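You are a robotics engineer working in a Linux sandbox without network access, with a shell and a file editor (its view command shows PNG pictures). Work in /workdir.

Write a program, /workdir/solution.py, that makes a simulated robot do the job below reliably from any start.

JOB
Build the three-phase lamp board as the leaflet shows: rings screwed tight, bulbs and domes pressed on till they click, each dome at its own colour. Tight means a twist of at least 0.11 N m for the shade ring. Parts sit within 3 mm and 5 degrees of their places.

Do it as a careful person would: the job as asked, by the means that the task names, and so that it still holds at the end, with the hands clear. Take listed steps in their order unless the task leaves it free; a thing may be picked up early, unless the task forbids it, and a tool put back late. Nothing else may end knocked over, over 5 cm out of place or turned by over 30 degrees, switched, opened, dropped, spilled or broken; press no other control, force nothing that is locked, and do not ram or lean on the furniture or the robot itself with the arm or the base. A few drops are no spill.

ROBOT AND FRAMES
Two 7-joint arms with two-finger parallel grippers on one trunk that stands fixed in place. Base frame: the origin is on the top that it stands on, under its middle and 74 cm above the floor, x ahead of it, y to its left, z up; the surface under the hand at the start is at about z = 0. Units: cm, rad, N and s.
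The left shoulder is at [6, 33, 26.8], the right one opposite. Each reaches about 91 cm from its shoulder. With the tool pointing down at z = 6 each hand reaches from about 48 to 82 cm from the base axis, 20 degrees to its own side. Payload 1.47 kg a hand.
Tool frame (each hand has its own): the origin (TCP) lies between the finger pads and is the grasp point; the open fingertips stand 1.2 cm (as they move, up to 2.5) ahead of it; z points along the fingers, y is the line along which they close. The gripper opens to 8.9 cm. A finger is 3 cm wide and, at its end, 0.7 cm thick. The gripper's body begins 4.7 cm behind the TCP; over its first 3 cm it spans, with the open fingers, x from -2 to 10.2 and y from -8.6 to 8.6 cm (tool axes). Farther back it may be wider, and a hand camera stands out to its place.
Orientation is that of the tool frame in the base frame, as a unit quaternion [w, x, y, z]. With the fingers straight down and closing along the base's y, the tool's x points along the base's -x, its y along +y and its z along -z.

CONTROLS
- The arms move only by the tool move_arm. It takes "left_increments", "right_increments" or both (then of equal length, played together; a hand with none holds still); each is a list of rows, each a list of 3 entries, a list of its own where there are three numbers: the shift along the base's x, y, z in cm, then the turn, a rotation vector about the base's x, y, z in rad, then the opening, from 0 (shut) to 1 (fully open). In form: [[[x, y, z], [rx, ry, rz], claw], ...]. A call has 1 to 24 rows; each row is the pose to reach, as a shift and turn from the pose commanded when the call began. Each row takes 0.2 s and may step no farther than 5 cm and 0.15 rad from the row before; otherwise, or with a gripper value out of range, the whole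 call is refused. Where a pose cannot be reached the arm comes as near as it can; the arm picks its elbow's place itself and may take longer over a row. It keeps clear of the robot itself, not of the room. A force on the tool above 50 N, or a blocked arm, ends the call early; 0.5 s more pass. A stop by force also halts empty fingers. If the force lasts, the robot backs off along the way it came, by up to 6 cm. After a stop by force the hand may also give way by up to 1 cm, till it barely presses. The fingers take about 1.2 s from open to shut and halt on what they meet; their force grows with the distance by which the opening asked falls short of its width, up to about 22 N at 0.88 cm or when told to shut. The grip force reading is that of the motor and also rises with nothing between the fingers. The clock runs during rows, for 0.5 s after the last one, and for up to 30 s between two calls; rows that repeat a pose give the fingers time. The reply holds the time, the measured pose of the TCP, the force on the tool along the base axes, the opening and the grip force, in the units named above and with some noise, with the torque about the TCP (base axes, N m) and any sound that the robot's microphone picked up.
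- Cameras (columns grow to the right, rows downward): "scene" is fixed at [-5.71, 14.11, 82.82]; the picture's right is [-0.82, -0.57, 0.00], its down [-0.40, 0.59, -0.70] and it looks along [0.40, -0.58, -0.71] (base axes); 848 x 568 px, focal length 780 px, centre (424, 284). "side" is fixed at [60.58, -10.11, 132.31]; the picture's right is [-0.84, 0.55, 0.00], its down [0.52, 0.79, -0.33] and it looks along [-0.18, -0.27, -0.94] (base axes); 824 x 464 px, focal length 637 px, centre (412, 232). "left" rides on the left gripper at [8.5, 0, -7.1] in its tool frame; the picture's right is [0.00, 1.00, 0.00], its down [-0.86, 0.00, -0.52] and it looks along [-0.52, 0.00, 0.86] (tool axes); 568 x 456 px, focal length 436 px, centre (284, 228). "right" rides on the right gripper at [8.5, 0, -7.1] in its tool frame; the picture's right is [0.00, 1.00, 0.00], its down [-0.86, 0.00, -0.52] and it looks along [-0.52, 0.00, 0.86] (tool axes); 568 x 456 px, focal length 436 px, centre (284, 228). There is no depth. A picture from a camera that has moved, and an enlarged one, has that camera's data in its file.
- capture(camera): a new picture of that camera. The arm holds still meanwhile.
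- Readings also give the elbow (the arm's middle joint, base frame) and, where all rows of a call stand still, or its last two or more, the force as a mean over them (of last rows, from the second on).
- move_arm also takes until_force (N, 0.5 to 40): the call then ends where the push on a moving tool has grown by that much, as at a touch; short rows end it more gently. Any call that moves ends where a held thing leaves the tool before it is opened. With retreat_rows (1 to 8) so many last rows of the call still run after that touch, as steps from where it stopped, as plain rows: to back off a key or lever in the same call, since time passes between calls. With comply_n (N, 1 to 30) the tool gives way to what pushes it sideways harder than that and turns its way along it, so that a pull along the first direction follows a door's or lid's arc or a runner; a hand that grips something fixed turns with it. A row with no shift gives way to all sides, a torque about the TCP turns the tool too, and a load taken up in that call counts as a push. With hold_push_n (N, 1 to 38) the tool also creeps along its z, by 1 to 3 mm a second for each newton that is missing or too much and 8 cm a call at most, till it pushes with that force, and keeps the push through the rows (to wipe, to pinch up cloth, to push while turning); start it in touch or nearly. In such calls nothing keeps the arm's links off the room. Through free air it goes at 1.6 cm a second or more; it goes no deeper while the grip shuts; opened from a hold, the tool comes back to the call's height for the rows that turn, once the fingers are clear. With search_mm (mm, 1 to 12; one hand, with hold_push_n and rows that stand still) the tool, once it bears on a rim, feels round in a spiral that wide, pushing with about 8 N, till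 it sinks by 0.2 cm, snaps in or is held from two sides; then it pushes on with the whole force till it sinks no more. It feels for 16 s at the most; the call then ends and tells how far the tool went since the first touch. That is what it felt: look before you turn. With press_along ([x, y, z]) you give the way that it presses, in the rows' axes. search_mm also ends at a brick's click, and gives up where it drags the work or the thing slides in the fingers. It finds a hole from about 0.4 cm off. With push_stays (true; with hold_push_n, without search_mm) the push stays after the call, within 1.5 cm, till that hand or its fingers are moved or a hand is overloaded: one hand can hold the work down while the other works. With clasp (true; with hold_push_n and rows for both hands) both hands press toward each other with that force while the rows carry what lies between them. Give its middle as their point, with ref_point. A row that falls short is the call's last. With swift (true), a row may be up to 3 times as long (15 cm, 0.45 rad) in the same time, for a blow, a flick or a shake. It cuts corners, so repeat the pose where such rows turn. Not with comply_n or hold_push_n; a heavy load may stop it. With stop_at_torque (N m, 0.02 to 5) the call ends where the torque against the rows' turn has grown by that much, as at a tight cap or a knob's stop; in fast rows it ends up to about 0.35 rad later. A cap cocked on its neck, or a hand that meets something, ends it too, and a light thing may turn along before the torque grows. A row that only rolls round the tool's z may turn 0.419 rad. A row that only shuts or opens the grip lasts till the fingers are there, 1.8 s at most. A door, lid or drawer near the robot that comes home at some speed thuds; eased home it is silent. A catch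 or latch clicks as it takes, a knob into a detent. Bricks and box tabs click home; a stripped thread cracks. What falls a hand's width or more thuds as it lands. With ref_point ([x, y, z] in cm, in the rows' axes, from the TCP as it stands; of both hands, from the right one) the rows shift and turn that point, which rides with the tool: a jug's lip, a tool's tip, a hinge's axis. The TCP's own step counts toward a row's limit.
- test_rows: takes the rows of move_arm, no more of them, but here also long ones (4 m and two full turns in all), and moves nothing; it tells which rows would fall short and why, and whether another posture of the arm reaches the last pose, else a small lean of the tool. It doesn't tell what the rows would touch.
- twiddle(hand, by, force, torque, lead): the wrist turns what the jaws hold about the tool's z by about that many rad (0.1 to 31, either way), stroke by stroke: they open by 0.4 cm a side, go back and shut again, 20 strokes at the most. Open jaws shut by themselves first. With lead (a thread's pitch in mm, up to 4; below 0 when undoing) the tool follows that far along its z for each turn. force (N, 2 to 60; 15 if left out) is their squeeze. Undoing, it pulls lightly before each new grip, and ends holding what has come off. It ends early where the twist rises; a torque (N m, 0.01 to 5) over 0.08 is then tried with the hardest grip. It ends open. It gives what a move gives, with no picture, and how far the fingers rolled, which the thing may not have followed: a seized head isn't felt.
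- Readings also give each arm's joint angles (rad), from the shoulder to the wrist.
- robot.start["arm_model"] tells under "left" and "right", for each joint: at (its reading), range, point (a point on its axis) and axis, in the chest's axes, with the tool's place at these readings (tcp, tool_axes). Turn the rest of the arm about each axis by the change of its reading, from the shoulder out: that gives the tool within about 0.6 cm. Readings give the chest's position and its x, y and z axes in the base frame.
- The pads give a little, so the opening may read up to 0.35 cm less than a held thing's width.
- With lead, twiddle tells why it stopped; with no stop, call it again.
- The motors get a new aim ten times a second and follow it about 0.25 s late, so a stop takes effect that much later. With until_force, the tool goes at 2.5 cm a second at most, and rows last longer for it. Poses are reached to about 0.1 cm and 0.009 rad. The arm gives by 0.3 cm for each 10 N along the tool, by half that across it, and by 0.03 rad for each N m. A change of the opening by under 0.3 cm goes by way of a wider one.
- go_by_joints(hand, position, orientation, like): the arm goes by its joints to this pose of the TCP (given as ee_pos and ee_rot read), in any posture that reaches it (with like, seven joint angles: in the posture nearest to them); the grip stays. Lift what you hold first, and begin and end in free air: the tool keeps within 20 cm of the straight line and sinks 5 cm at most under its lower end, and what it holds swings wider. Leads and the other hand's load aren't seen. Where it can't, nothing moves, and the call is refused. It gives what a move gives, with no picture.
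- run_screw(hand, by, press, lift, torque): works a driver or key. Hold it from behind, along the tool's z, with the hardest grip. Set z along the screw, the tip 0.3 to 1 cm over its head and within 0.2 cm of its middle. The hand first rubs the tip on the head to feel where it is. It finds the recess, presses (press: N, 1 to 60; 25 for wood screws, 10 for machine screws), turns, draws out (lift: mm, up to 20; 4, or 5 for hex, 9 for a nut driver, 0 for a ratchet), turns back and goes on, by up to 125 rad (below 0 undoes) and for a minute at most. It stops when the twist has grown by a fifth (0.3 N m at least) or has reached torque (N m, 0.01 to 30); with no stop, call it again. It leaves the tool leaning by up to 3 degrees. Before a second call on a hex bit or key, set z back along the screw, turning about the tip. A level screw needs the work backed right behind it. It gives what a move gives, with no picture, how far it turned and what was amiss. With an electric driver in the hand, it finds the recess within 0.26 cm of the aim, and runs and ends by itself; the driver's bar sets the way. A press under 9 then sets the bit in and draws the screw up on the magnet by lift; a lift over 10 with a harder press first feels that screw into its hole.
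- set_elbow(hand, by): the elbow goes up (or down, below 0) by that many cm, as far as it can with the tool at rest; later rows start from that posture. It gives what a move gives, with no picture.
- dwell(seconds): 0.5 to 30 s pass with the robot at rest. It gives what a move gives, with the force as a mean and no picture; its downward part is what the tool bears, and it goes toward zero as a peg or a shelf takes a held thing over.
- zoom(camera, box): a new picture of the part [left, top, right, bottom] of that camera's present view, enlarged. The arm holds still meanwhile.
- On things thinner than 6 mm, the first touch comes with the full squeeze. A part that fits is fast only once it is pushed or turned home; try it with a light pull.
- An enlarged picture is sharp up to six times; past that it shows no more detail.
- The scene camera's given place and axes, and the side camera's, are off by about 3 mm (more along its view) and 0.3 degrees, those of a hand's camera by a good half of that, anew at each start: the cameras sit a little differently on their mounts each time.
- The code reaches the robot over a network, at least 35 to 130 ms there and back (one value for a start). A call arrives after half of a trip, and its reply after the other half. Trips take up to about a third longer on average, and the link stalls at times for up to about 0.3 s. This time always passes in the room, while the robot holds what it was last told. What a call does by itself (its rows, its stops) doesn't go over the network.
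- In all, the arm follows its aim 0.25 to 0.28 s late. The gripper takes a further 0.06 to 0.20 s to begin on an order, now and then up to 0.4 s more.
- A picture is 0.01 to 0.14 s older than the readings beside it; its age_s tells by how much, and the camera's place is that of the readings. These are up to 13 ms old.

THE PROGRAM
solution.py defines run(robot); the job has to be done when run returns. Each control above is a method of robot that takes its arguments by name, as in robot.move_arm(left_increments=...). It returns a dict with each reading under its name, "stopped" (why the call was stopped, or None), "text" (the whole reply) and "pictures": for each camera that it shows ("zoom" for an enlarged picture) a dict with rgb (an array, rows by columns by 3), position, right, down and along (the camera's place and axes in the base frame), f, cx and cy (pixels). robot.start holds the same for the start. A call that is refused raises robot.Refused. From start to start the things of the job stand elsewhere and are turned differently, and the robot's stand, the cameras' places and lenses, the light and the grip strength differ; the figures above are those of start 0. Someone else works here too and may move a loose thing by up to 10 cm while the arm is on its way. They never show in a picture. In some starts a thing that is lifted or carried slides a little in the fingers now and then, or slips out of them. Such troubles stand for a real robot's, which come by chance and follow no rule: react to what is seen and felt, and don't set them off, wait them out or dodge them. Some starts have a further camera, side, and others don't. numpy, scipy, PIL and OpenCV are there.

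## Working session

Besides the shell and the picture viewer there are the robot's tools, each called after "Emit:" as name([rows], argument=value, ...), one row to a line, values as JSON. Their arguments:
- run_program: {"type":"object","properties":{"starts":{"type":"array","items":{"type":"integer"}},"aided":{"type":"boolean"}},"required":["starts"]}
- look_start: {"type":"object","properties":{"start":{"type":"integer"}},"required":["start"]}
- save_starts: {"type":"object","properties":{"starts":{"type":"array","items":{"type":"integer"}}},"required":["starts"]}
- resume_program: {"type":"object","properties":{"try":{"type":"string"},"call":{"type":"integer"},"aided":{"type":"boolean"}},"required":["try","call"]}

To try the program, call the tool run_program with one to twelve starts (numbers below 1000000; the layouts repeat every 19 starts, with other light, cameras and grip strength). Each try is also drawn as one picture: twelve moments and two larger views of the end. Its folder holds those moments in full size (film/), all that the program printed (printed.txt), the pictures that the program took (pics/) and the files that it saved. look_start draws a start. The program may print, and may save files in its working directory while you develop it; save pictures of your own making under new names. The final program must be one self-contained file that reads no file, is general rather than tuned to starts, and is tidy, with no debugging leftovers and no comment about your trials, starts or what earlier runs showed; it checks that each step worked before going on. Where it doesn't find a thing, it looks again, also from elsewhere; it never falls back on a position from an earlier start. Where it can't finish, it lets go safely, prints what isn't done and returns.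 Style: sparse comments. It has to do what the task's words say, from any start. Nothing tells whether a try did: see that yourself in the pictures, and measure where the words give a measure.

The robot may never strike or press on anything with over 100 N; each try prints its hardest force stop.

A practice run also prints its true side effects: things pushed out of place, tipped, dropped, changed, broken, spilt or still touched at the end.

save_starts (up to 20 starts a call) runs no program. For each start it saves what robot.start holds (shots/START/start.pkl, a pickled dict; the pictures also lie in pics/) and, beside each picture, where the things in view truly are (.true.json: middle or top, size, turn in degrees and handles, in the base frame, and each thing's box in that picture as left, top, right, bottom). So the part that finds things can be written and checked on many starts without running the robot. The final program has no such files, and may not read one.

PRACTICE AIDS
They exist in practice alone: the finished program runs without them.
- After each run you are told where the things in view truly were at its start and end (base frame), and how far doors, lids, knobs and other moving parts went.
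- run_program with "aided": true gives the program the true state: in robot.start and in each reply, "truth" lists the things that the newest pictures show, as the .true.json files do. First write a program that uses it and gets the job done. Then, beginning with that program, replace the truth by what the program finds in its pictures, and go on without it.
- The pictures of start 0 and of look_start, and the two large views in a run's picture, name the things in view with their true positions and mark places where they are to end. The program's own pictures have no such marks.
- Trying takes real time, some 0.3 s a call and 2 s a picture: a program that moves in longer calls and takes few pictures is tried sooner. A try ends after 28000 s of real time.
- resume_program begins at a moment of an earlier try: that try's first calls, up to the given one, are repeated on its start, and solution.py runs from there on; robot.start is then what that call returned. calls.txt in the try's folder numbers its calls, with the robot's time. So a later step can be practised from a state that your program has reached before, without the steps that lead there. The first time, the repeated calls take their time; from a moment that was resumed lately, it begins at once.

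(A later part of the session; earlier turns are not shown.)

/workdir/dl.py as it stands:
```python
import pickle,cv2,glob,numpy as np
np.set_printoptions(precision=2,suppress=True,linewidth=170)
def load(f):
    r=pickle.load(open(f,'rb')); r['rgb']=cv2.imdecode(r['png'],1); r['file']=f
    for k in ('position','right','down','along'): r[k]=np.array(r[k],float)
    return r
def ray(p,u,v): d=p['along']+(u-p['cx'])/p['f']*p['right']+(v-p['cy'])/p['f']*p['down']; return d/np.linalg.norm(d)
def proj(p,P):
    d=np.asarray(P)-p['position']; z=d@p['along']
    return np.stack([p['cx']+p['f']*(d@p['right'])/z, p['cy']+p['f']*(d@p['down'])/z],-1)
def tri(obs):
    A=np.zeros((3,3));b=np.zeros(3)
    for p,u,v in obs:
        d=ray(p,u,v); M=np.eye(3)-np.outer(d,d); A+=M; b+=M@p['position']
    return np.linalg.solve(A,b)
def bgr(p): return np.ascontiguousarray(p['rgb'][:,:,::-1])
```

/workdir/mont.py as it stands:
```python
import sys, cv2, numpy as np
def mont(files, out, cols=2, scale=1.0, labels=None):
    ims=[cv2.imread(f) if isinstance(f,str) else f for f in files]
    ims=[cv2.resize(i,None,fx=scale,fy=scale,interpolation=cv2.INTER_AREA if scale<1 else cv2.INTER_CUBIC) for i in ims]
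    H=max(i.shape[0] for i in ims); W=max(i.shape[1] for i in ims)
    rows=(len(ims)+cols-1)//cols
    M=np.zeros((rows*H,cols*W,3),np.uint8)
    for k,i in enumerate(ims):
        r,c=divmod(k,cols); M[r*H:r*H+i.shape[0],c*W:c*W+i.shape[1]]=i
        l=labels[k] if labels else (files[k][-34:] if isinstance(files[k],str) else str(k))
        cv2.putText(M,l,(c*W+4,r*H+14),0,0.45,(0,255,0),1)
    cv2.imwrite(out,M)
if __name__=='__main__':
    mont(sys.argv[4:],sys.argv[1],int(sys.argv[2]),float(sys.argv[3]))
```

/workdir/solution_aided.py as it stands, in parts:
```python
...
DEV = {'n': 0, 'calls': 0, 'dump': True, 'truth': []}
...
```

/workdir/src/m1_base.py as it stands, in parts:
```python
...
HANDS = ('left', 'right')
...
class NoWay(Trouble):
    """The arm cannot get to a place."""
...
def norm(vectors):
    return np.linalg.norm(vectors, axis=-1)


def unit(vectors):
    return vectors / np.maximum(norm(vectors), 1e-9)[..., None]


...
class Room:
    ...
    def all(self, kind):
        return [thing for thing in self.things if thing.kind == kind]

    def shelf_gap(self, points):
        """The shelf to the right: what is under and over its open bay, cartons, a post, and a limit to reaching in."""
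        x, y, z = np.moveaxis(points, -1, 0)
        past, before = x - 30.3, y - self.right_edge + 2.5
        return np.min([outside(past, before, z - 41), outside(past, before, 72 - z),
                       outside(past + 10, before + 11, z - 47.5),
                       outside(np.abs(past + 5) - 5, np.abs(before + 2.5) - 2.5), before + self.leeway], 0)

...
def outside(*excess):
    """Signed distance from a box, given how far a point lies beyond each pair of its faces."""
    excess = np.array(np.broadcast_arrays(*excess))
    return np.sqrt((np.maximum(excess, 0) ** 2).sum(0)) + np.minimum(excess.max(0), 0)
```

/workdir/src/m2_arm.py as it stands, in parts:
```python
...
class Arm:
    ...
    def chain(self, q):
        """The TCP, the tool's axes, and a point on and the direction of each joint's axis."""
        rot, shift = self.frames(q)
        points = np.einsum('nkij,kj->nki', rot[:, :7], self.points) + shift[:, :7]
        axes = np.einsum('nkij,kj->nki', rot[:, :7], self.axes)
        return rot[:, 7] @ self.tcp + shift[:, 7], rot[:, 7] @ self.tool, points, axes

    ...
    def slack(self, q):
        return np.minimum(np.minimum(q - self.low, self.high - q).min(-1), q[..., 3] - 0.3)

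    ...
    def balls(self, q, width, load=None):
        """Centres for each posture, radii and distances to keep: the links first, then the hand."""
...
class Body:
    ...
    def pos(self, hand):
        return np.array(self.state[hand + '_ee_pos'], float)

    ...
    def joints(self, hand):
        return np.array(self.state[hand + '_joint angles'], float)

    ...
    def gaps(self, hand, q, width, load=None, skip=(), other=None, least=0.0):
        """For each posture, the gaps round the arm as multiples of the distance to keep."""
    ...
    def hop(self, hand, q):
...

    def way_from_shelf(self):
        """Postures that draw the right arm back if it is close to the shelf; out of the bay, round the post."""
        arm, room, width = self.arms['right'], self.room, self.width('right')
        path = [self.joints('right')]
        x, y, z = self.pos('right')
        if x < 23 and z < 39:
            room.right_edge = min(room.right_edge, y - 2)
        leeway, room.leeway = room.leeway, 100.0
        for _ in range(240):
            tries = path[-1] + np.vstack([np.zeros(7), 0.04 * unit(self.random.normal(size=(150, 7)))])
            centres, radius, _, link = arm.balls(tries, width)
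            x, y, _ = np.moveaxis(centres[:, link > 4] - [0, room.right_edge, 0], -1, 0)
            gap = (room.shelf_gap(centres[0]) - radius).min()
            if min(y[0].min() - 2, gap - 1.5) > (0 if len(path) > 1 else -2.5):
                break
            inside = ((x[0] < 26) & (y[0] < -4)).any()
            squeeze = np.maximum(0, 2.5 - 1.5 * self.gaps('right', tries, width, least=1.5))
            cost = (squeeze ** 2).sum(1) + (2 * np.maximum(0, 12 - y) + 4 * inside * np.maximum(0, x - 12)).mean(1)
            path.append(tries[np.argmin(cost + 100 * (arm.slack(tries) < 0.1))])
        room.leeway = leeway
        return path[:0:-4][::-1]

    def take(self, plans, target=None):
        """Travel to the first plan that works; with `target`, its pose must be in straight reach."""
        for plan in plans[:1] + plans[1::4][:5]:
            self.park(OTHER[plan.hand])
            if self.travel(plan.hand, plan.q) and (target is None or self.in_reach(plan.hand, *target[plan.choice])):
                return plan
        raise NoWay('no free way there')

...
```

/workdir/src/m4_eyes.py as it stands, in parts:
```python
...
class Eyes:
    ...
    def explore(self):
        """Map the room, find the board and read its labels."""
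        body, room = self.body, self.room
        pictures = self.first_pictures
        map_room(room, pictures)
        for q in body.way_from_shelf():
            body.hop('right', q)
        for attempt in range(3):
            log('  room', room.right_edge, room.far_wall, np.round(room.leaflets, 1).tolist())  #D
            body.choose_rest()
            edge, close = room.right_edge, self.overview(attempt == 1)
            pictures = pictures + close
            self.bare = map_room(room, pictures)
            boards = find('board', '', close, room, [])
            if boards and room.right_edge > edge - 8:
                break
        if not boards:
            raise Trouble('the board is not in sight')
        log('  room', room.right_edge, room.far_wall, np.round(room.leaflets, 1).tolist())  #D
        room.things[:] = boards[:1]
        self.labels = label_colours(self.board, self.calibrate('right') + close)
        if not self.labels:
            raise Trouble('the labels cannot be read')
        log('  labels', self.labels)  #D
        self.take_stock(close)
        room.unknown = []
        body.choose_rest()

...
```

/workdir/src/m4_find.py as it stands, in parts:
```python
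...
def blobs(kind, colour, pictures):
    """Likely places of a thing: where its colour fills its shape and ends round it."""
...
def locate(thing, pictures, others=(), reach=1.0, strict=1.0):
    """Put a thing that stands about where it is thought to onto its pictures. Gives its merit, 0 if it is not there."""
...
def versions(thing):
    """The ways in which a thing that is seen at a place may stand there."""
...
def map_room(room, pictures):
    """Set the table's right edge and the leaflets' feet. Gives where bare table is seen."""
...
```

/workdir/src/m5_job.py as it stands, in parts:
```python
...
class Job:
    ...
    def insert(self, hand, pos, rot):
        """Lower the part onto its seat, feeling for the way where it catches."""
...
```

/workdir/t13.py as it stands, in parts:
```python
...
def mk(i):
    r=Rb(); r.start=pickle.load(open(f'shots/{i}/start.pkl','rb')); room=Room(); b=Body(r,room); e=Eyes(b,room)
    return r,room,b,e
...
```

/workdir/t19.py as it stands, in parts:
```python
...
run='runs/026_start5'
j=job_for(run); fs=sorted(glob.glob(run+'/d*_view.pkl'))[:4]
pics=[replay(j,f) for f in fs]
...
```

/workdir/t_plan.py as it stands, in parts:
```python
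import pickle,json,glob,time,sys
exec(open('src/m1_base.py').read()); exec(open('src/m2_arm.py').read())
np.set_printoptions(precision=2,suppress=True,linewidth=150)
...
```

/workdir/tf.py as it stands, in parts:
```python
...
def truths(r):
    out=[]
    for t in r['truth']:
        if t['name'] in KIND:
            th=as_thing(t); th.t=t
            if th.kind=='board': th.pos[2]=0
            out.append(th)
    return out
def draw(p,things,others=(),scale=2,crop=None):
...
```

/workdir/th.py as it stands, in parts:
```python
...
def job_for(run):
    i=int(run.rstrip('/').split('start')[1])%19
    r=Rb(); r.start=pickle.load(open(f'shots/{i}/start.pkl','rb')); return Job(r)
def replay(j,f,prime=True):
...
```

View /workdir/runs/032_start55/film.png

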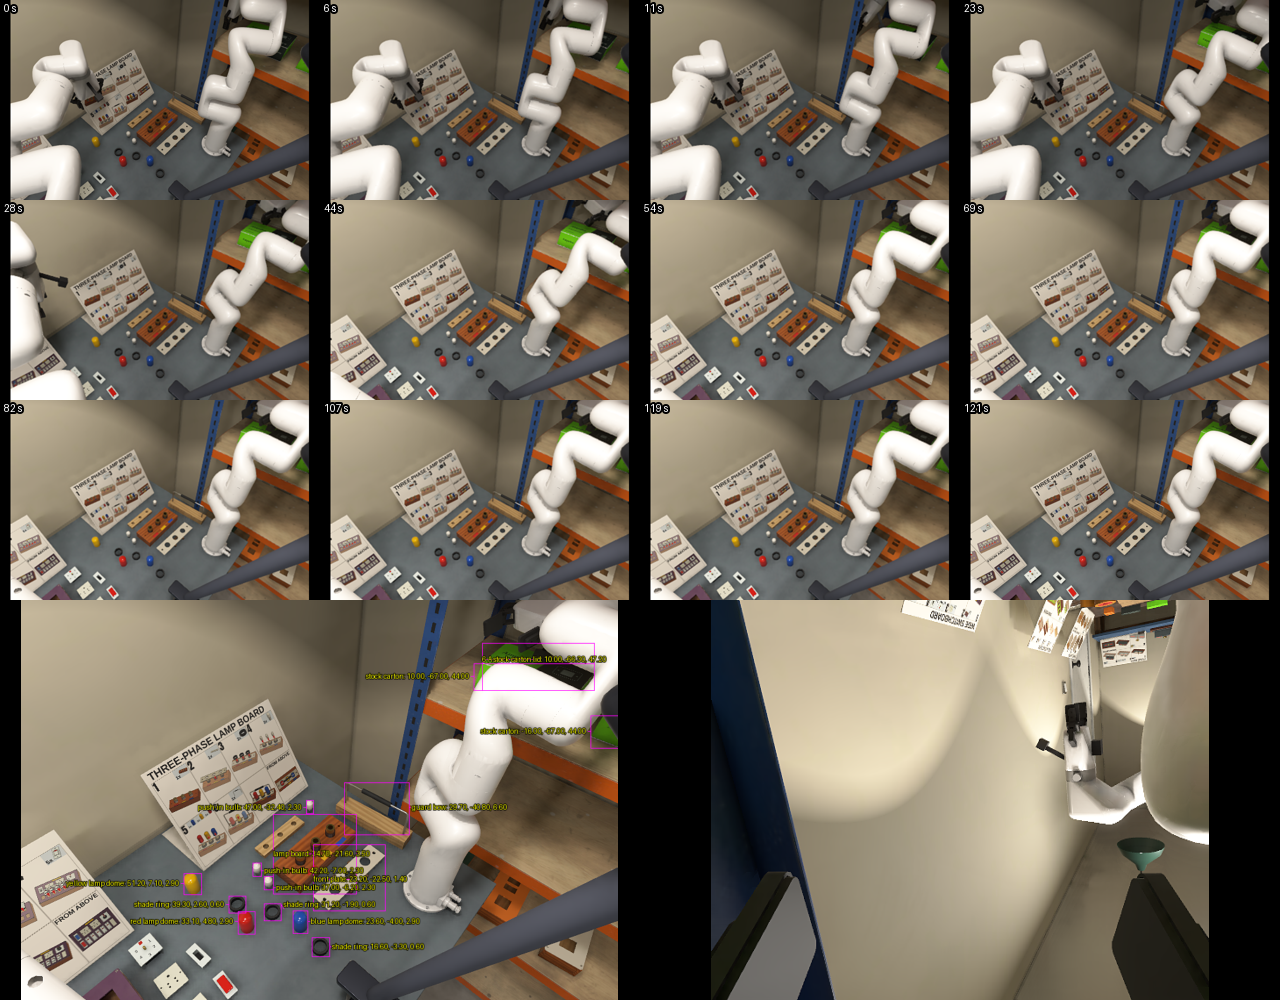

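```bash
cd /workdir && cat > t33.py <<'EOF'
from t13 import *
for i in map(int,sys.argv[1:]):
    r,room,b,e=mk(i); map_room(room,e.first_pictures); path=b.way_from_shelf(); arm=b.arms['right']; print(room.right_edge)
    for k,q in enumerate([b.joints('right')]+path):
        c,rad,keep,link=arm.balls(q[None],8.89); c=c[0]; h=link==7; w=(link==5)|(link==6)
        room.leeway=100; g=b.gaps('right',q[None],8.89,least=1.5)[0].min()*1.5
        if k%2==0 or k==len(path): print(k,q,arm.chain(q[None])[0][0].round(),'hand',(c[h]-rad[h,None]).min(0).round(),(c[h]+rad[h,None]).max(0).round(),'wrist',(c[w]-rad[w,None]).min(0).round(),(c[w]+rad[w,None]).max(0).round(),round(g,1))
EOF
python3 t33.py 34; python3 - <<'EOF'
import sys,os; os.chdir('/workdir'); sys.path.insert(0,'.')
import cv2,glob
from mont import mont
mont([cv2.imread(f) for f in sorted(glob.glob('shots/34/pics/*.png'))+sorted(glob.glob('shots/55/pics/*.png')) if 'left' not in f],'v/a.png',3,0.75)
EOF
```

```text
-56.5
0 [-1.48  0.28  0.31  1.04 -0.09  1.83  1.94] [ 22. -82.  45.] hand [ 11. -91.  44.] [ 28. -73.  65.] wrist [  7. -86.  59.] [ 27. -59.  77.] -5.2
2 [-1.51  0.34  0.37  1.04 -0.05  1.78  1.92] [ 25. -83.  43.] hand [ 13. -92.  42.] [ 30. -75.  63.] wrist [  8. -88.  57.] [ 28. -61.  75.] -2.8
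4 [-1.57  0.35  0.38  1.04  0.09  1.67  1.87] [ 26. -86.  44.] hand [ 14. -94.  42.] [ 30. -77.  63.] wrist [  6. -90.  57.] [ 26. -62.  75.] -2.8
6 [-1.61  0.36  0.35  1.08  0.24  1.54  1.9 ] [ 26. -89.  44.] hand [ 13. -97.  42.] [ 28. -79.  63.] wrist [  4. -92.  57.] [ 24. -63.  74.] -1.8
8 [-1.73  0.36  0.43  1.11  0.38  1.49  1.88] [ 27. -89.  46.] hand [ 13. -98.  44.] [ 29. -80.  63.] wrist [  2. -92.  57.] [ 21. -63.  73.] -2.1
10 [-1.82  0.33  0.45  1.14  0.52  1.51  1.8 ] [ 26. -89.  47.] hand [ 12. -97.  45.] [ 28. -80.  64.] wrist [ -1. -92.  56.] [ 18. -63.  73.] -1.9
12 [-1.9   0.38  0.44  1.1   0.71  1.44  1.76] [ 23. -93.  50.] hand [   6. -100.   46.] [ 25. -83.  64.] wrist [ -4. -94.  55.] [ 13. -64.  72.] -1.2
14 [-2.06  0.41  0.4   1.05  0.83  1.39  1.74] [ 12. -97.  53.] hand [  -5. -103.   48.] [ 15. -85.  66.] wrist [-14. -94.  54.] [  2. -63.  72.] 0.2
16 [-2.14  0.39  0.41  1.09  1.02  1.4   1.76] [  9. -96.  56.] hand [  -9. -102.   49.] [ 13. -84.  66.] wrist [-18. -93.  53.] [ -2. -62.  70.] 1.2
18 [-2.24  0.35  0.46  1.14  1.15  1.55  1.69] [ 10. -92.  58.] hand [ -9. -99.  50.] [ 13. -82.  67.] wrist [-20. -91.  53.] [ -3. -60.  70.] 1.7
20 [-2.33  0.32  0.47  1.19  1.22  1.73  1.68] [  9. -88.  59.] hand [-10. -95.  50.] [ 12. -78.  67.] wrist [-21. -89.  53.] [ -4. -59.  70.] 1.7
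22 [-2.44  0.24  0.49  1.3   1.26  1.92  1.71] [  9. -82.  59.] hand [-11. -90.  50.] [ 10. -73.  67.] wrist [-23. -85.  53.] [ -5. -56.  70.] 1.7
24 [-2.47  0.2   0.49  1.35  1.3   2.16  1.72] [ 10. -75.  59.] hand [ -9. -85.  50.] [ 12. -68.  67.] wrist [-21. -84.  53.] [ -3. -55.  70.] 1.7
26 [-2.51  0.16  0.44  1.41  1.31  2.41  1.73] [  8. -69.  59.] hand [-11. -80.  50.] [ 11. -63.  66.] wrist [-22. -82.  52.] [ -4. -54.  70.] 2.0
28 [-2.55  0.08  0.42  1.51  1.31  2.62  1.73] [  8. -62.  59.] hand [-11. -75.  49.] [ 11. -57.  66.] wrist [-23. -80.  52.] [ -4. -52.  70.] 2.4
30 [-2.64  0.02  0.33  1.58  1.28  2.83  1.71] [  4. -56.  59.] hand [-15. -70.  50.] [  7. -51.  66.] wrist [-27. -75.  52.] [ -8. -48.  69.] 2.6
32 [-2.74 -0.05  0.23  1.64  1.22  3.    1.75] [  1. -50.  60.] hand [-18. -63.  51.] [  4. -45.  66.] wrist [-30. -68.  53.] [-10. -43.  70.] 2.0
34 [-2.84 -0.21  0.08  1.67  1.19  3.    1.73] [  1. -46.  61.] hand [-18. -56.  53.] [  3. -40.  69.] wrist [-29. -57.  58.] [ -7. -36.  75.] 2.7
```

View /workdir/v/a.png

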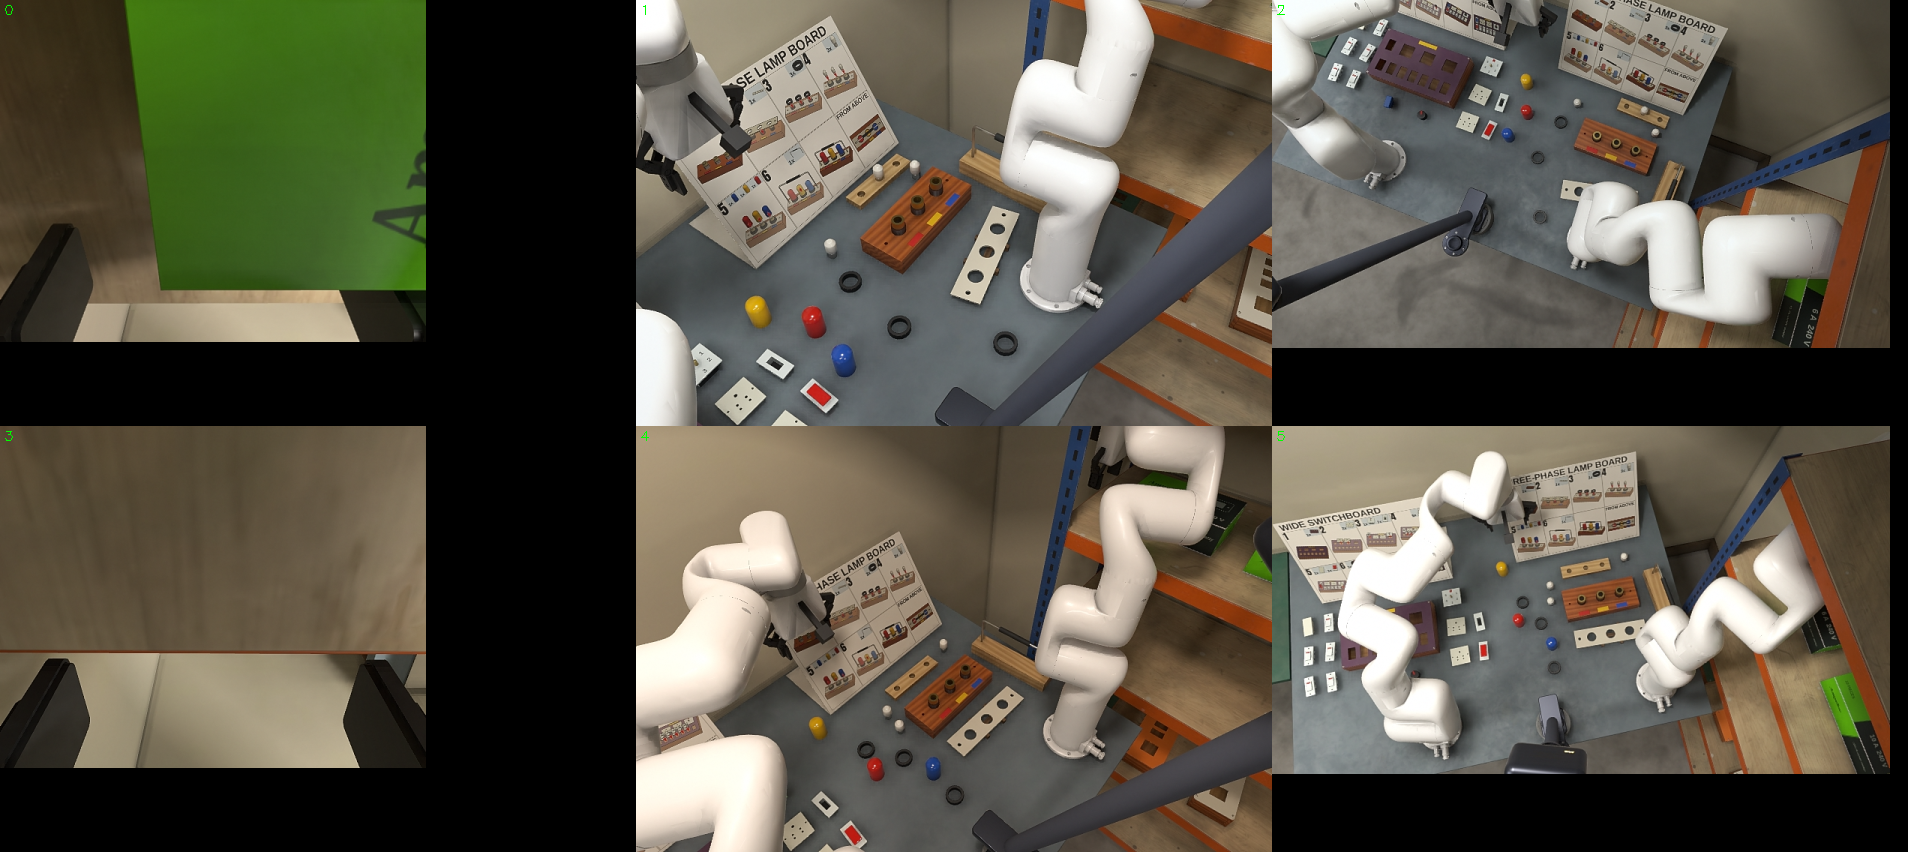

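```bash
cd /workdir && python3 - <<'EOF'
p='src/m1_base.py'; s=open(p).read()
s=s.replace("""        return np.min([outside(past, before, z - 41), outside(past, before, 72 - z),
""","""        return np.min([outside(past, before, z - 41), outside(past, before, 75 - z),
                       outside(past, np.abs(before + 1.5) - 1.5, 72 - z),
""")
s=s.replace('"""The shelf to the right: what is under and over its open bay, cartons, a post, and a limit to reaching in."""','"""The shelf to the right: all below and above its open bay, a beam, cartons, a post; and how far to reach in."""')
open(p,'w').write(s)
p='src/m2_arm.py'; s=open(p).read()
a=s.index('    def way_from_shelf'); b=s.index('    def take(self')
s=s[:a]+'''    def way_from_shelf(self):
        """Postures that draw the right arm back if it is close to the shelf; out of the bay, round the post."""
        arm, room, width = self.arms['right'], self.room, self.width('right')
        path = [self.joints('right')]
        x, y, z = self.pos('right')
        if x < 23 and z < 39:
            room.right_edge = min(room.right_edge, y - 2)
        leeway, room.leeway = room.leeway, max(room.leeway, room.right_edge - y + 10)
        for _ in range(240):
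            tries = path[-1] + np.vstack([np.zeros(7), 0.04 * unit(self.random.normal(size=(150, 7)))])
            centres, radius, _, link = arm.balls(tries, width)
            x, y, _ = np.moveaxis(centres[:, link > 4] - [0, room.right_edge, 0], -1, 0)
            gap = (room.shelf_gap(centres[0]) - radius).min()
            if min(y[0].min() - 2, gap - 1.5) > (0 if len(path) > 1 else -2.5):
                break
            inside = ((x[0] < 26) & (y[0] < -4)).any()
            squeeze = np.maximum(0, 2.5 - 1.5 * self.gaps('right', tries, width, least=1.5))
            away = np.average(2 * np.maximum(0, 12 - y) + 4 * inside * np.maximum(0, x - 16), 1, radius[link > 4] ** 2)
            cramped = (arm.slack(tries) < 0.1) | (tries[:, 5] > max(2.5, path[0][5]))
            path.append(tries[np.argmin((squeeze ** 2).sum(1) + away + 100 * cramped)])
        room.leeway = leeway
        return path[:0:-4][::-1]

'''+s[b:]
open(p,'w').write(s)
EOF
python3 t33.py 34 55
```

```text
-56.5
0 [-1.48  0.28  0.31  1.04 -0.09  1.83  1.94] [ 22. -82.  45.] hand [ 11. -91.  44.] [ 28. -73.  65.] wrist [  7. -86.  59.] [ 27. -59.  77.] -2.2
2 [-1.53  0.31  0.38  1.05 -0.01  1.8   1.92] [ 25. -82.  44.] hand [ 13. -91.  43.] [ 30. -74.  64.] wrist [  7. -87.  58.] [ 27. -60.  76.] -1.0
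4 [-1.57  0.26  0.4   1.13  0.07  1.74  1.97] [ 26. -82.  44.] hand [ 14. -91.  43.] [ 30. -73.  64.] wrist [  7. -87.  58.] [ 27. -59.  76.] -0.8
6 [-1.64  0.19  0.38  1.22  0.25  1.71  1.93] [ 26. -80.  45.] hand [ 13. -89.  43.] [ 29. -72.  64.] wrist [  5. -86.  58.] [ 25. -58.  76.] -0.6
8 [-1.74  0.15  0.42  1.27  0.38  1.76  1.98] [ 26. -78.  46.] hand [ 13. -87.  43.] [ 28. -70.  65.] wrist [  3. -86.  58.] [ 23. -57.  75.] -0.2
10 [-1.75  0.08  0.39  1.34  0.49  1.88  1.97] [ 26. -73.  46.] hand [ 13. -83.  43.] [ 28. -66.  64.] wrist [  3. -84.  58.] [ 23. -55.  75.] -0.1
12 [-1.79  0.06  0.33  1.39  0.69  1.89  2.01] [ 27. -73.  48.] hand [ 13. -83.  45.] [ 29. -66.  65.] wrist [  0. -85.  58.] [ 20. -55.  74.] -0.0
14 [-1.88  0.05  0.29  1.39  0.88  1.95  2.07] [ 25. -73.  52.] hand [  9. -83.  48.] [ 27. -67.  66.] wrist [ -4. -85.  58.] [ 15. -55.  74.] 0.9
16 [-1.92 -0.05  0.17  1.52  1.    1.96  2.05] [ 21. -73.  53.] hand [  4. -81.  49.] [ 23. -66.  67.] wrist [ -8. -82.  57.] [ 10. -52.  74.] 1.3
18 [-2.01 -0.13  0.1   1.66  1.11  2.04  2.04] [ 17. -70.  54.] hand [ -1. -79.  49.] [ 20. -64.  66.] wrist [-13. -78.  55.] [  5. -49.  72.] 2.0
20 [-2.09 -0.18 -0.03  1.76  1.16  2.17  2.1 ] [ 11. -67.  55.] hand [ -8. -75.  49.] [ 14. -60.  65.] wrist [-19. -74.  54.] [ -1. -46.  70.] 1.5
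22 [-2.21 -0.3  -0.19  1.82  1.15  2.25  2.09] [  4. -62.  57.] hand [-15. -68.  50.] [  7. -53.  67.] wrist [-26. -64.  55.] [ -4. -39.  72.] 2.4
24 [-2.33 -0.5  -0.34  1.8   1.12  2.32  2.07] [  1. -54.  62.] hand [-17. -59.  55.] [  5. -43.  72.] wrist [-27. -51.  59.] [ -2. -28.  77.] 5.0
25 [-2.37 -0.6  -0.44  1.79  1.15  2.32  2.06] [  1. -49.  64.] hand [-17. -54.  57.] [  4. -36.  74.] wrist [-26. -44.  60.] [  0. -22.  78.] 6.0
-47.0
0 [-1.22  0.19  0.21  1.3  -0.04  1.65  2.13] [ 32. -77.  41.] hand [ 21. -86.  39.] [ 38. -69.  60.] wrist [ 16. -82.  55.] [ 37. -56.  72.] -2.3
2 [-1.34  0.24  0.3   1.28  0.11  1.58  2.11] [ 34. -79.  40.] hand [ 22. -88.  39.] [ 39. -71.  60.] wrist [ 14. -85.  54.] [ 35. -58.  72.] 0.4
4 [-1.46  0.2   0.35  1.28  0.27  1.65  2.04] [ 34. -77.  43.] hand [ 21. -87.  41.] [ 37. -69.  62.] wrist [ 11. -85.  56.] [ 33. -58.  73.] 0.7
6 [-1.5   0.13  0.33  1.35  0.47  1.66  1.95] [ 35. -75.  45.] hand [ 21. -84.  42.] [ 37. -67.  63.] wrist [  9. -84.  56.] [ 31. -56.  73.] 1.2
8 [-1.56 -0.01  0.35  1.5   0.61  1.71  1.96] [ 35. -69.  46.] hand [ 22. -79.  43.] [ 38. -62.  64.] wrist [  9. -81.  57.] [ 30. -52.  73.] 1.3
10 [-1.58 -0.11  0.28  1.59  0.8   1.76  1.92] [ 35. -67.  49.] hand [ 21. -77.  46.] [ 37. -60.  65.] wrist [  7. -79.  58.] [ 28. -50.  73.] 1.1
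12 [-1.64 -0.24  0.2   1.72  0.92  1.8   1.91] [ 32. -65.  51.] hand [ 16. -75.  48.] [ 34. -58.  66.] wrist [  3. -76.  58.] [ 23. -47.  73.] 0.4
14 [-1.74 -0.37  0.05  1.83  0.94  1.87  1.89] [ 24. -64.  52.] hand [  7. -74.  48.] [ 26. -57.  66.] wrist [ -5. -72.  58.] [ 14. -43.  74.] 0.7
16 [-1.75 -0.44 -0.11  1.91  1.04  1.96  1.96] [ 19. -63.  54.] hand [  1. -71.  49.] [ 21. -55.  67.] wrist [-11. -69.  56.] [  7. -40.  73.] 1.5
18 [-1.78 -0.51 -0.24  2.03  1.05  2.07  2.02] [ 15. -59.  54.] hand [ -4. -67.  48.] [ 17. -52.  65.] wrist [-15. -66.  53.] [  3. -37.  70.] 1.8
20 [-1.87 -0.7  -0.36  2.09  1.03  2.16  2.06] [ 11. -52.  56.] hand [ -8. -60.  50.] [ 14. -45.  66.] wrist [-19. -56.  54.] [ -0. -29.  71.] 2.1
22 [-1.96 -0.9  -0.47  2.05  1.    2.2   2.05] [  8. -45.  60.] hand [-11. -52.  52.] [ 11. -35.  70.] wrist [-21. -45.  55.] [  1. -19.  73.] 5.5
23 [-2.   -1.03 -0.5   2.    1.02  2.22  2.04] [  9. -40.  62.] hand [-10. -46.  55.] [ 12. -29.  72.] wrist [-20. -38.  55.] [  3. -13.  76.] 6.7
```

```bash
cd /workdir && python3 - <<'EOF'
p='src/m4_eyes.py'; s=open(p).read()
s=s.replace("""        for q in body.way_from_shelf():
            body.hop('right', q)
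""","""        if not all(body.hop('right', q) for q in body.way_from_shelf()):
            raise NoWay('the right arm does not get away from the shelf')
""")
open(p,'w').write(s)
EOF
cat > t34.py <<'EOF'
from th import *
import tf
ims=[]
for run in sys.argv[1:]:
    j=job_for(run); fs=sorted(glob.glob(run+'/d*_view.pkl'))[:4]
    pics=[replay(j,f) for f in fs]
    T=[t for p in pics for t in truths(p.r) if t.kind=='plate'][0]; print(T.pos)
    for g in blobs('plate','',pics)[:3]:
        for v in versions(g):
            m=locate(v,pics,[]); print(g.pos,v.pos,round(m,2),DEV['match'])
    ims+=[draw(p,[T],(),1) for p in pics]
mont(ims,'v/a.png',4,0.8)
EOF
python3 t34.py runs/032_start11 runs/032_start34
```

```text
[ 20.6 -15.5   1.2]
[ 20.5 -15.5   0. ] [ 20.55 -15.45   1.2 ] 1.3 [1.   0.55 1.   0.04]
[ 20.5 -15.5   0. ] [ 20.5 -15.5   0. ] 0.0 [0.71 0.58 1.   0.06]
[ 20.   -21.25   0.  ] [ 20.   -21.25   1.2 ] 0.0 [0.64 0.51 0.71 0.06]
[ 20.   -21.25   0.  ] [ 20.   -21.25   0.  ] 0.0 [0.56 0.55 0.68 0.08]
[29.25 24.25  0.  ] [29.25 24.25  1.2 ] 0.0 [0.33 0.31 0.38 0.1 ]
[29.25 24.25  0.  ] [29.25 24.25  0.  ] 0.0 [0.35 0.34 0.38 0.09]
[ 19.4 -31.3   1.2]
[ 19.5  -31.25   0.  ] [ 19.5  -31.25   1.2 ] 0.0 [0.97 0.47 0.62 0.04]
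[ 19.5  -31.25   0.  ] [ 19.5  -31.25   0.  ] 0.0 [0.78 0.51 0.64 0.06]
[ 20.5 -37.    0. ] [ 20.5 -37.    1.2] 0.0 [0.67 0.45 0.45 0.05]
[ 20.5 -37.    0. ] [ 20.5 -37.    0. ] 0.0 [0.57 0.47 0.45 0.07]
[ 18.25 -25.5    0.  ] [ 18.25 -25.5    1.2 ] 0.0 [0.63 0.49 0.32 0.06]
[ 18.25 -25.5    0.  ] [ 18.25 -25.5    0.  ] 0.0 [0.57 0.53 0.38 0.09]
```

View /workdir/v/a.png

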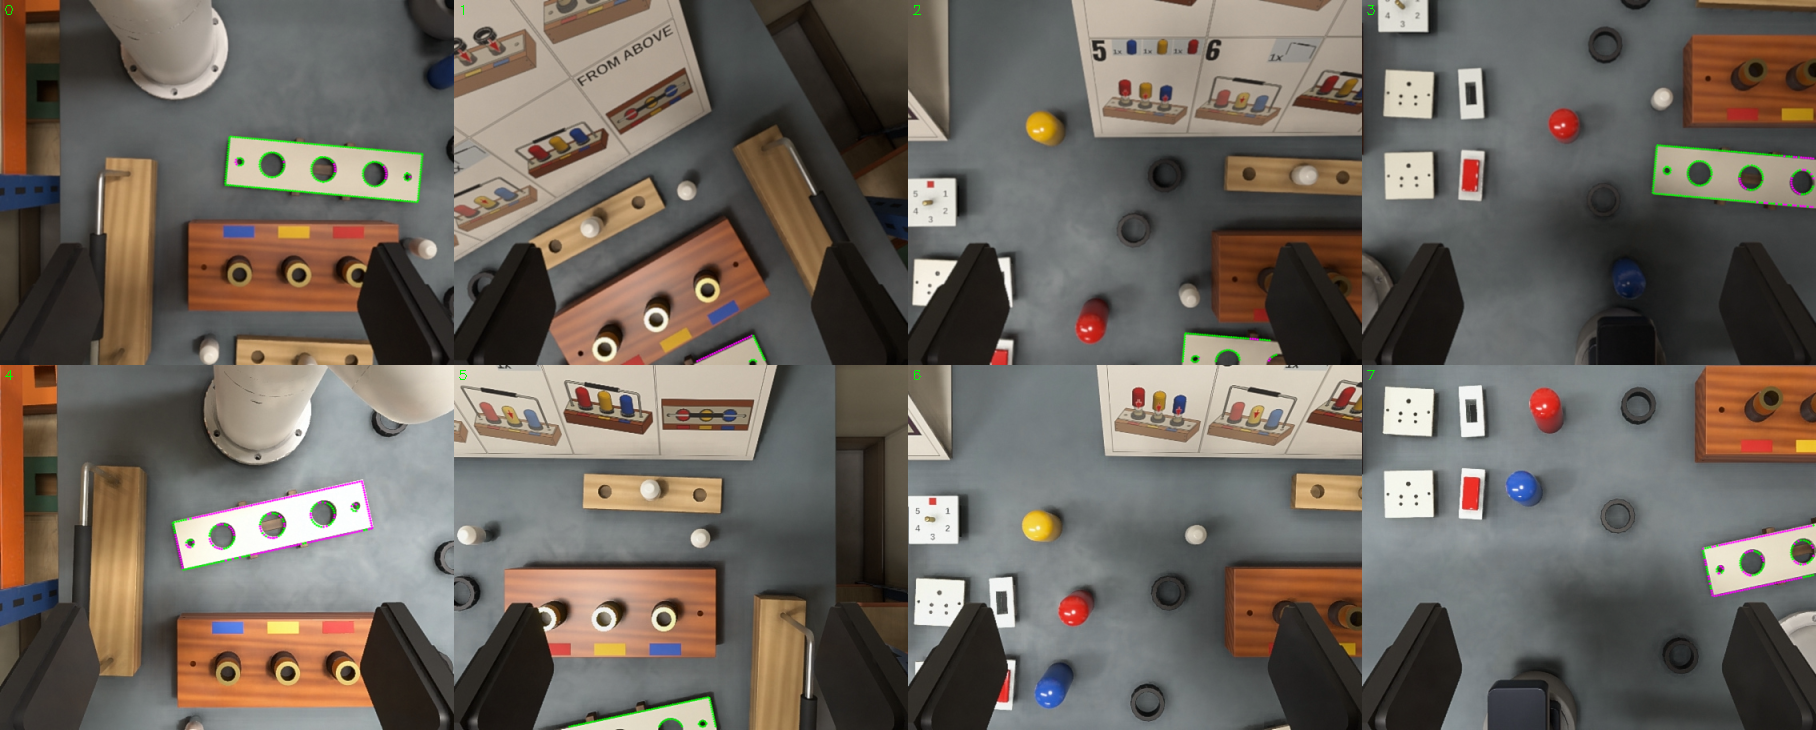

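```bash
cd /workdir && grep -n -E "^\[(18[0-9]|19[0-9]|20[0-9]) " runs/032_start48/log.txt | cut -c1-230; cat > t35.py <<'EOF'
from th import *
run='runs/032_start48'; j=job_for(run); ims=[]
for f in sorted(glob.glob(run+'/d*_ring.pkl')):
    d=pickle.load(open(f,'rb'))
    if 186<=d['call']<=200:
        p=replay(j,f); part=j.body.part[d['camera']]; print(f,d['call'])
        if part: ims+= [draw(p,[part],j.room.things,2,200), cv2.resize(draw(p,[],(),1),(400,400))]
mont(ims,'v/a.png',4,1)
EOF
python3 t35.py
```

```text
92:[181 298s]   refine [0.99 1.   1.   0.04] ring [46.32 -3.09  0.  ] yaw 0.0 tilt 0.0 | err [-0.08  0.11  0.  ] yaw 148.0 tilt 0
93:[183 300s]   confirm [0.96 1.   1.   0.02] [ 0.03 -0.01  0.  ] ring [46.35 -3.11  0.  ] yaw 0.0 tilt 0.0 | err [-0.05  0.09  0.  ] yaw 148.0 tilt 0
94:[185 304s]     grip [-0.01 -0.09 -0.04] F=[-0.5, -0.1, -0.2] Mz=0.01 w=3.88 z=2.6
95:[189 308s]   board [0.94 0.55 1.   0.03] moved [-0.01 -0.01  0.  ] board [ 35.72 -18.85   0.  ] yaw -98.2 tilt 0.0 | err [-0.08  0.05 -0.  ] yaw -98.0 tilt 0
96:[189 308s]   hold False 0.22 0.8 [-0.01 -0.02 -0.06] [-0. -0.  0.] ring [ 35.84 -18.84  13.29] yaw -98.2 tilt 0.3 | err [0.24 0.26 0.09] yaw 125.0 tilt 1 BIGERR
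97:[189 308s]   hold True 0.52 0.86 [ 0.25  0.17 -0.09] [-0.9   5.72  0.07] ring [ 35.61 -19.07  13.32] yaw -98.2 tilt 6.0 | err [0.03 0.09 0.12] yaw 125.0 tilt 1
98:[189 308s] TROUBLE the ring is not seen in the fingers
99:[189 308s] STEP fit ('ring', 0.0)
100:[191 310s]   board [0.94 0.54 1.   0.03] moved [ 0.01 -0.02  0.  ] board [ 35.73 -18.86   0.  ] yaw -98.2 tilt 0.0 | err [-0.07  0.04 -0.  ] yaw -98.0 tilt 0
101:[191 310s]   hold False 0.79 0.81 [ 0.03 -0.01  0.13] [-0.   -0.05 -0.  ] ring [ 35.72 -18.84  13.06] yaw -98.2 tilt 0.2 | err [ 0.02  0.16 -0.14] yaw 125.0 tilt 1
102:[194 313s]   board [0.91 0.48 1.   0.02] moved [-0.01 -0.    0.  ] board [ 35.72 -18.87   0.  ] yaw -98.1 tilt 0.0 | err [-0.08  0.03 -0.  ] yaw -98.0 tilt 0
103:[194 313s]   hold False 0.88 0.81 [0.02 0.05 0.01] [-0.01 -0.04 -0.01] ring [ 35.71 -18.81   7.56] yaw -98.2 tilt 0.5 | err [ 0.01  0.18 -0.14] yaw 125.0 tilt 0
104:[195 314s]     lower [ 0.04 -0.06  2.09] F=[-0.6, -0.2, -0.1] Mz=0.03 w=3.88 z=9.63
105:[196 315s]     lower [-0.06  0.    1.64] F=[0.7, -0.3, -0.9] Mz=0.02 w=3.88 z=9.18
106:[197 316s]     lower [0.06 0.07 1.36] F=[0.2, 1.0, -0.1] Mz=0.03 w=3.88 z=8.9
107:[198 317s]     lower [-0.09 -0.02  1.1 ] F=[-0.3, -0.4, -0.4] Mz=0.0 w=3.88 z=8.64
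108:[199 319s]     lower [-0.06 -0.02  0.77] F=[0.8, 0.5, 0.2] Mz=-0.01 w=3.88 z=8.31
109:[199 319s]     insert [-0.06 -0.02  0.77] F=[0.8, 0.5, 0.2] Mz=-0.01 w=3.88 z=8.31
110:[200 320s]     insert [-0.02 -0.12  0.74] F=[-1.9, 2.0, 8.1] Mz=0.03 w=3.88 z=8.28
111:[201 337s]        move_arm {'the left tool went since the first touch': [0.06, 0.03, -0.03]}
112:[201 337s]     insert [ 0.04 -0.09  0.73] F=[-3.9, -0.8, 10.3] Mz=-0.01 w=3.88 z=8.27
113:[202 339s]     insert [ 0.03 -0.08  0.73] F=[-2.1, -1.0, 6.7] Mz=-0.02 w=3.88 z=8.27
114:[203 345s]        move_arm {'stopped': 'stopped in row 2 (left hand): it sank and bears again, or is held from two sides; the commanded pose is now the measured one', 'the left tool went since the first touch': [-0.41, -0.19, 
115:[203 345s]     insert [-0.36 -0.28 -0.19] F=[0.8, -0.4, -0.1] Mz=-0.02 w=3.88 z=7.35
116:[207 349s]   board [0.96 0.68 1.   0.02] moved [-0.35 -0.34  0.  ] board [ 35.37 -19.21   0.  ] yaw -96.7 tilt 0.0 | err [-0.03  0.09 -0.  ] yaw -97.0 tilt 0
117:[207 349s]   check 0.98 0.9 0.78 0.16 [0.06] ring [ 35.38 -19.22   4.86] yaw -96.7 tilt 0.0 | err [-0.02  0.08  0.06] yaw 126.0 tilt 0
118:[207 349s] STEP tighten ('ring', 0.0)
runs/032_start48/d033_over_ring.pkl 189
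runs/032_start48/d034_over_ring.pkl 191
runs/032_start48/d035_entry_ring.pkl 194
```

View /workdir/v/a.png

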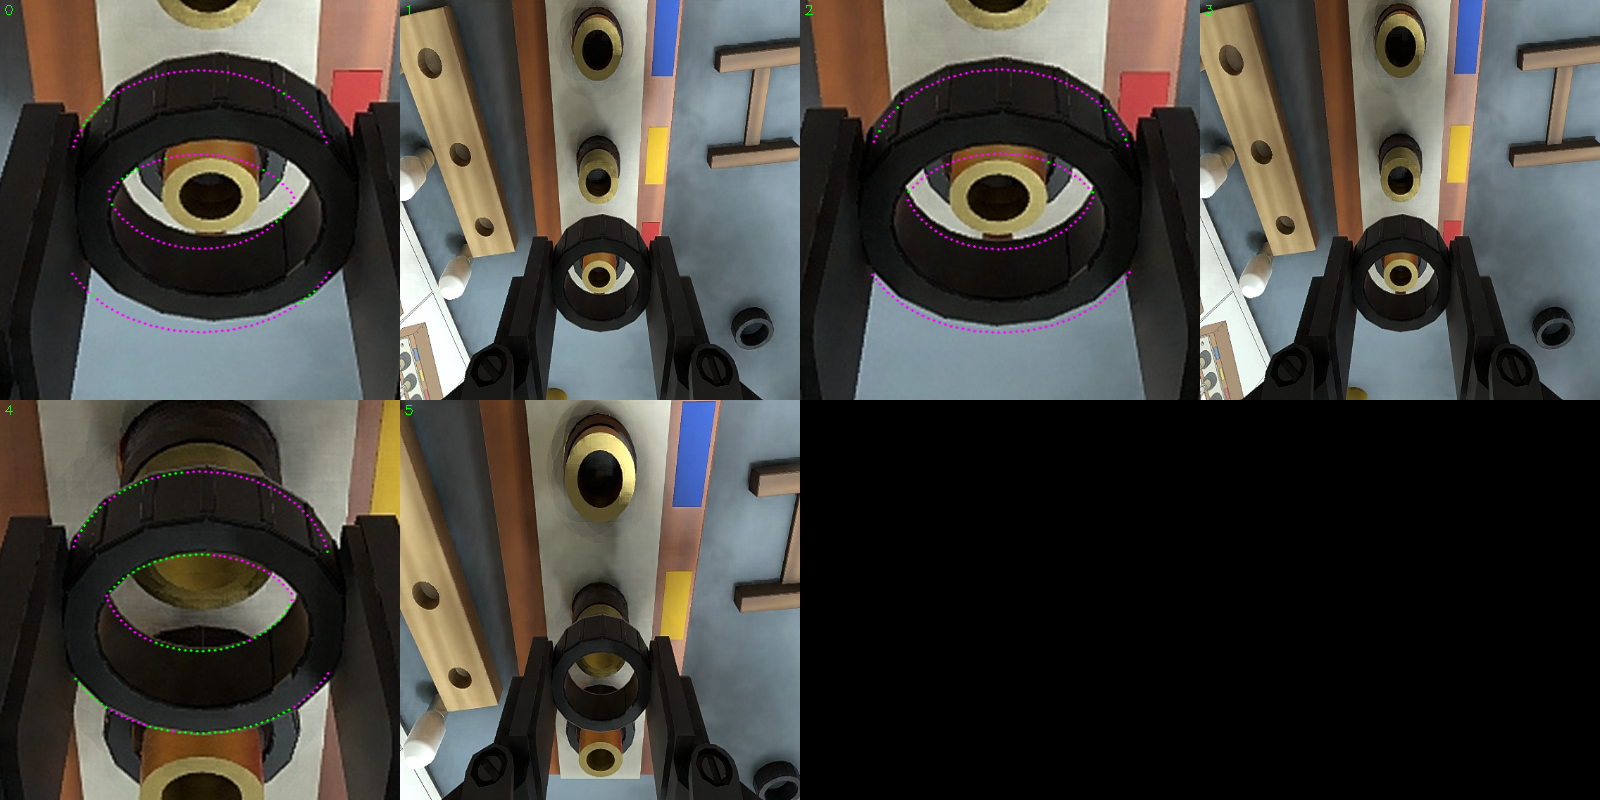

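```bash
cd /workdir && cat > t36.py <<'EOF'
from th import *
for run in sys.argv[1:]:
    out=[]
    for f in sorted(glob.glob(run+'/d*.pkl')):
        d=pickle.load(open(f,'rb')); pos,rot,w,q=d['hands'][d['camera']]
        out.append((d['camera'],d['call'],d['tag'],(np.array(d['position'])-pos)@rot,d.get('age_s')))
    for h in HANDS:
        a=np.array([o[3] for o in out if o[0]==h]); 
        if len(a):
            m=np.median(a,0); print(run,h,m,[(o[1],o[2],(o[3]-m).round(2).tolist(),o[4]) for o in out if o[0]==h and norm(o[3]-m)>0.04])
print(d.keys())
EOF
python3 t36.py runs/032_start48 runs/032_start16 | cut -c1-1500
```

```text
runs/032_start48 left [ 8.45  0.01 -7.07] [(35, 'calib', [-0.07, -0.06, 0.06], 0.031), (38, 'calib', [0.08, 0.06, -0.02], 0.028), (41, 'calib', [0.1, 0.0, 0.0], 0.03), (43, 'calib', [0.04, -0.08, 0.0], 0.017), (88, 'over_plate', [-0.04, -0.04, 0.07], 0.014), (103, 'done_plate', [0.01, 0.0, -0.05], 0.018), (107, 'hover_ring', [0.03, -0.02, 0.05], 0.014), (109, 'low_ring', [-0.05, 0.02, -0.01], 0.017), (117, 'entry_ring', [-0.03, -0.01, 0.04], 0.032), (130, 'done_ring', [-0.01, -0.04, -0.09], 0.016), (178, 'done_ring', [-0.01, -0.04, -0.08], 0.02), (189, 'over_ring', [0.11, 0.25, 0.01], 0.018), (194, 'entry_ring', [0.03, 0.04, 0.0], 0.038), (258, 'done_ring', [0.02, 0.04, 0.0], 0.018), (274, 'over_ring', [0.03, 0.08, 0.02], 0.017), (288, 'done_ring', [-0.02, -0.01, -0.04], 0.033), (336, 'done_ring', [0.02, -0.0, -0.07], 0.034), (339, 'hover_bulb', [-0.04, -0.1, -0.06], 0.021), (347, 'over_bulb', [0.02, 0.05, 0.07], 0.013), (376, 'over_bulb', [0.04, -0.01, -0.02], 0.043), (533, 'side', [0.06, 0.02, -0.05], 0.017), (535, 'side', [0.1, 0.02, -0.03], 0.023), (551, 'side', [0.09, 0.03, -0.06], 0.034), (557, 'side', [0.07, 0.02, -0.04], 0.031)]
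runs/032_start48 right [ 8.51 -0.01 -7.01] [(12, 'view', [-0.03, 0.02, 0.02], 0.025), (62, 'view', [-0.07, 0.03, -0.03], 0.021), (71, 'view', [-0.03, -0.04, -0.04], 0.021), (399, 'hover_bulb', [0.02, -0.02, 0.08], 0.026), (410, 'entry_bulb', [0.03, -0.02, 0.02], 0.024), (426, 'hover_dome', [-0.1, -0.0, 0.01], 0.04), (434, 'over_dome', [0.01, 0.0, -0.05], 0.046), (437, 'entry_dome', [0.01, -0.0, 0.04], 0.034), (454, 'hover_dome', [0.06, -0.1, 0.04], 0.039), (458, 'low_dome', [0.03, -0.0, -0.03], 0.038), (495, 'over_dome', [-0.04, -0.01, -0.09], 0.031), (497, 'entry_dome', [0.05, -0.02, -0.0], 0.043), (510, 'done_dome', [0.07, -0.01, -0.03], 0.041), (515, 'hover_bow', [0.03, 0.03, 0.07], 0.033), (517, 'low_bow', [-0.04, -0.01, -0.04], 0.023), (545, 'seated_bow', [0.01, 0.01, 0.05], 0.016)]
runs/032_start16 left [ 8.47 -0.02 -7.08] [(33, 'calib', [0.08, -0.03, 0.02], 0.048), (35, 'calib', [0.01, 0.09, 0.01], 0.029), (38, 'calib', [0.04, 0.06, 0.03], 0.02), (40, 'calib', [0.06, -0.02, 0.0], 0.043), (43, 'hover_plate', [-0.04, -0.03, -0.02], 0.037), (57, 'entry_plate', [0.0, -0.05, -0.02], 0.046), (69, 'done_plate', [-0.01, -0.04, -0.02], 0.023), (72, 'hover_ring', [0.05, -0.04, 0.04], 0.025), (98, 'done_ring', [0.03, -0.03, 0.01], 0.035), (152, 'done_ring', [0.02, -0.05, -0.01], 0.052), (157, 'low_ring', [-0.05, 0.01, 0.04], 0.044), (164, 'hover_ring', [0.07, 0.08, -0.04], 0.022), (167, 'low_ring', [0.09, 0.06, -0.02], 0.049), (173, 'over_ring', [0.07, 0.02, -0.01], 0.028), (175, 'entry_ring', [0.06, 0.04, 0.0], 0.033), (184, 'done_ring', [0.06, 0.06, -0.03], 0.028), (187, 'tighten', [0.08, 0.07, -0.0], 0.048), (234, 'done_ring', [0.09, 0.04, 0.04], 0.051), (238, 'hover_ring', [0.02, 0.07, 0.01], 0.024), (241, 'low_ring', [0.02, 0.08, -0.04], 0.028), (248, 'over_ring', [-0.07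, -0.0, 0.03], 0.029), (251, 'entry_ring', [-0.02, 0.0, -0.04], 0.036), (314, 'done_ring', [-0.03, -0.02, -0.06], 0.042), (317, 'hover_bulb', [-0.03, 0.0, 0.12], 0.034), (328, 'over_bulb', [-0.04, -0.05, -0.03], 0.027), (334, 'entry_bulb', [-0.04, 0.04, 0.0], 0.028), (345, 'done_bulb', [-0.0, -0.04, 0.01], 0.044), (349, 'hover_bulb', [0.02, 0.03, -0.05], 0.043), (358, 'over_bulb', [-0.06, -0.0, 0.07], 0.036), (378, 'hover_bulb', [0.0, -0.03, -0.04], 0.052), (388, 'over_bulb', [0.03, 0.03, -0.
runs/032_start16 right [ 8.5   0.   -7.03] [(5, 'view', [-0.03, 0.03, -0.01], 0.034), (12, 'view', [-0.06, 0.03, 0.03], 0.049), (15, 'view', [-0.03, 0.02, -0.03], 0.04), (25, 'calib', [-0.03, 0.05, 0.02], 0.043), (469, 'hover_dome', [0.05, 0.02, 0.01], 0.028), (480, 'over_dome', [0.01, -0.02, -0.04], 0.023), (496, 'done_dome', [-0.02, -0.08, -0.07], 0.04), (500, 'hover_bow', [-0.01, -0.02, 0.04], 0.024), (509, 'over_bow', [-0.01, 0.04, -0.03], 0.018), (513, 'entry_bow', [0.01, 0.04, -0.02], 0.031), (540, 'done_bow', [0.03, -0.02, 0.05], 0.028)]
dict_keys(['position', 'right', 'down', 'along', 'f', 'cx', 'cy', 'age_s', 'rgb', 'png', 'camera', 'tag', 'truth', 'hands', 'things', 'mounts', 'call'])
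```

```bash
cd /workdir && cat > solution.py <<'EOF'
import numpy as np
def run(robot):
    s=robot.start
    print({k:np.round(s['pictures']['right'][k],3).tolist() for k in ('position','right','down','along')}, s['right_ee_pos'], s['right_ee_rot'])
    for p in ([35,-40,30],[30,-25,22],[38,-35,20]):
        r=robot.go_by_joints(hand='right',position=p,orientation=[0,0,1,0])
        print('go',r['time'],r['right_ee_pos'])
        for k in range(2):
            c=robot.capture(camera='right'); print(' cap',c.get('time'),c.get('right_ee_pos'),np.round(np.array(c['pictures']['right']['position'])+[8.5,0,-7.1],2))
        for k in range(2):
            r=robot.dwell(seconds=0.5); print(' dwell',r['time'],r['right_ee_pos'])
        c=robot.capture(camera='right'); print(' cap',c.get('time'),c.get('right_ee_pos'),np.round(np.array(c['pictures']['right']['position'])+[8.5,0,-7.1],2))
    print([k for k in c], c['text'])
    r=robot.move_arm(right_increments=[[[0,0,-1],[0,0,0],1],[[0,0,-2],[0,0,0],1]]); print('move',r['time'],r['right_ee_pos'],list(r['pictures']))
    for k in range(3):
        r=robot.dwell(seconds=0.5); print(' dwell',r['time'],r['right_ee_pos'])
EOF
```

```text
(no output)
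```

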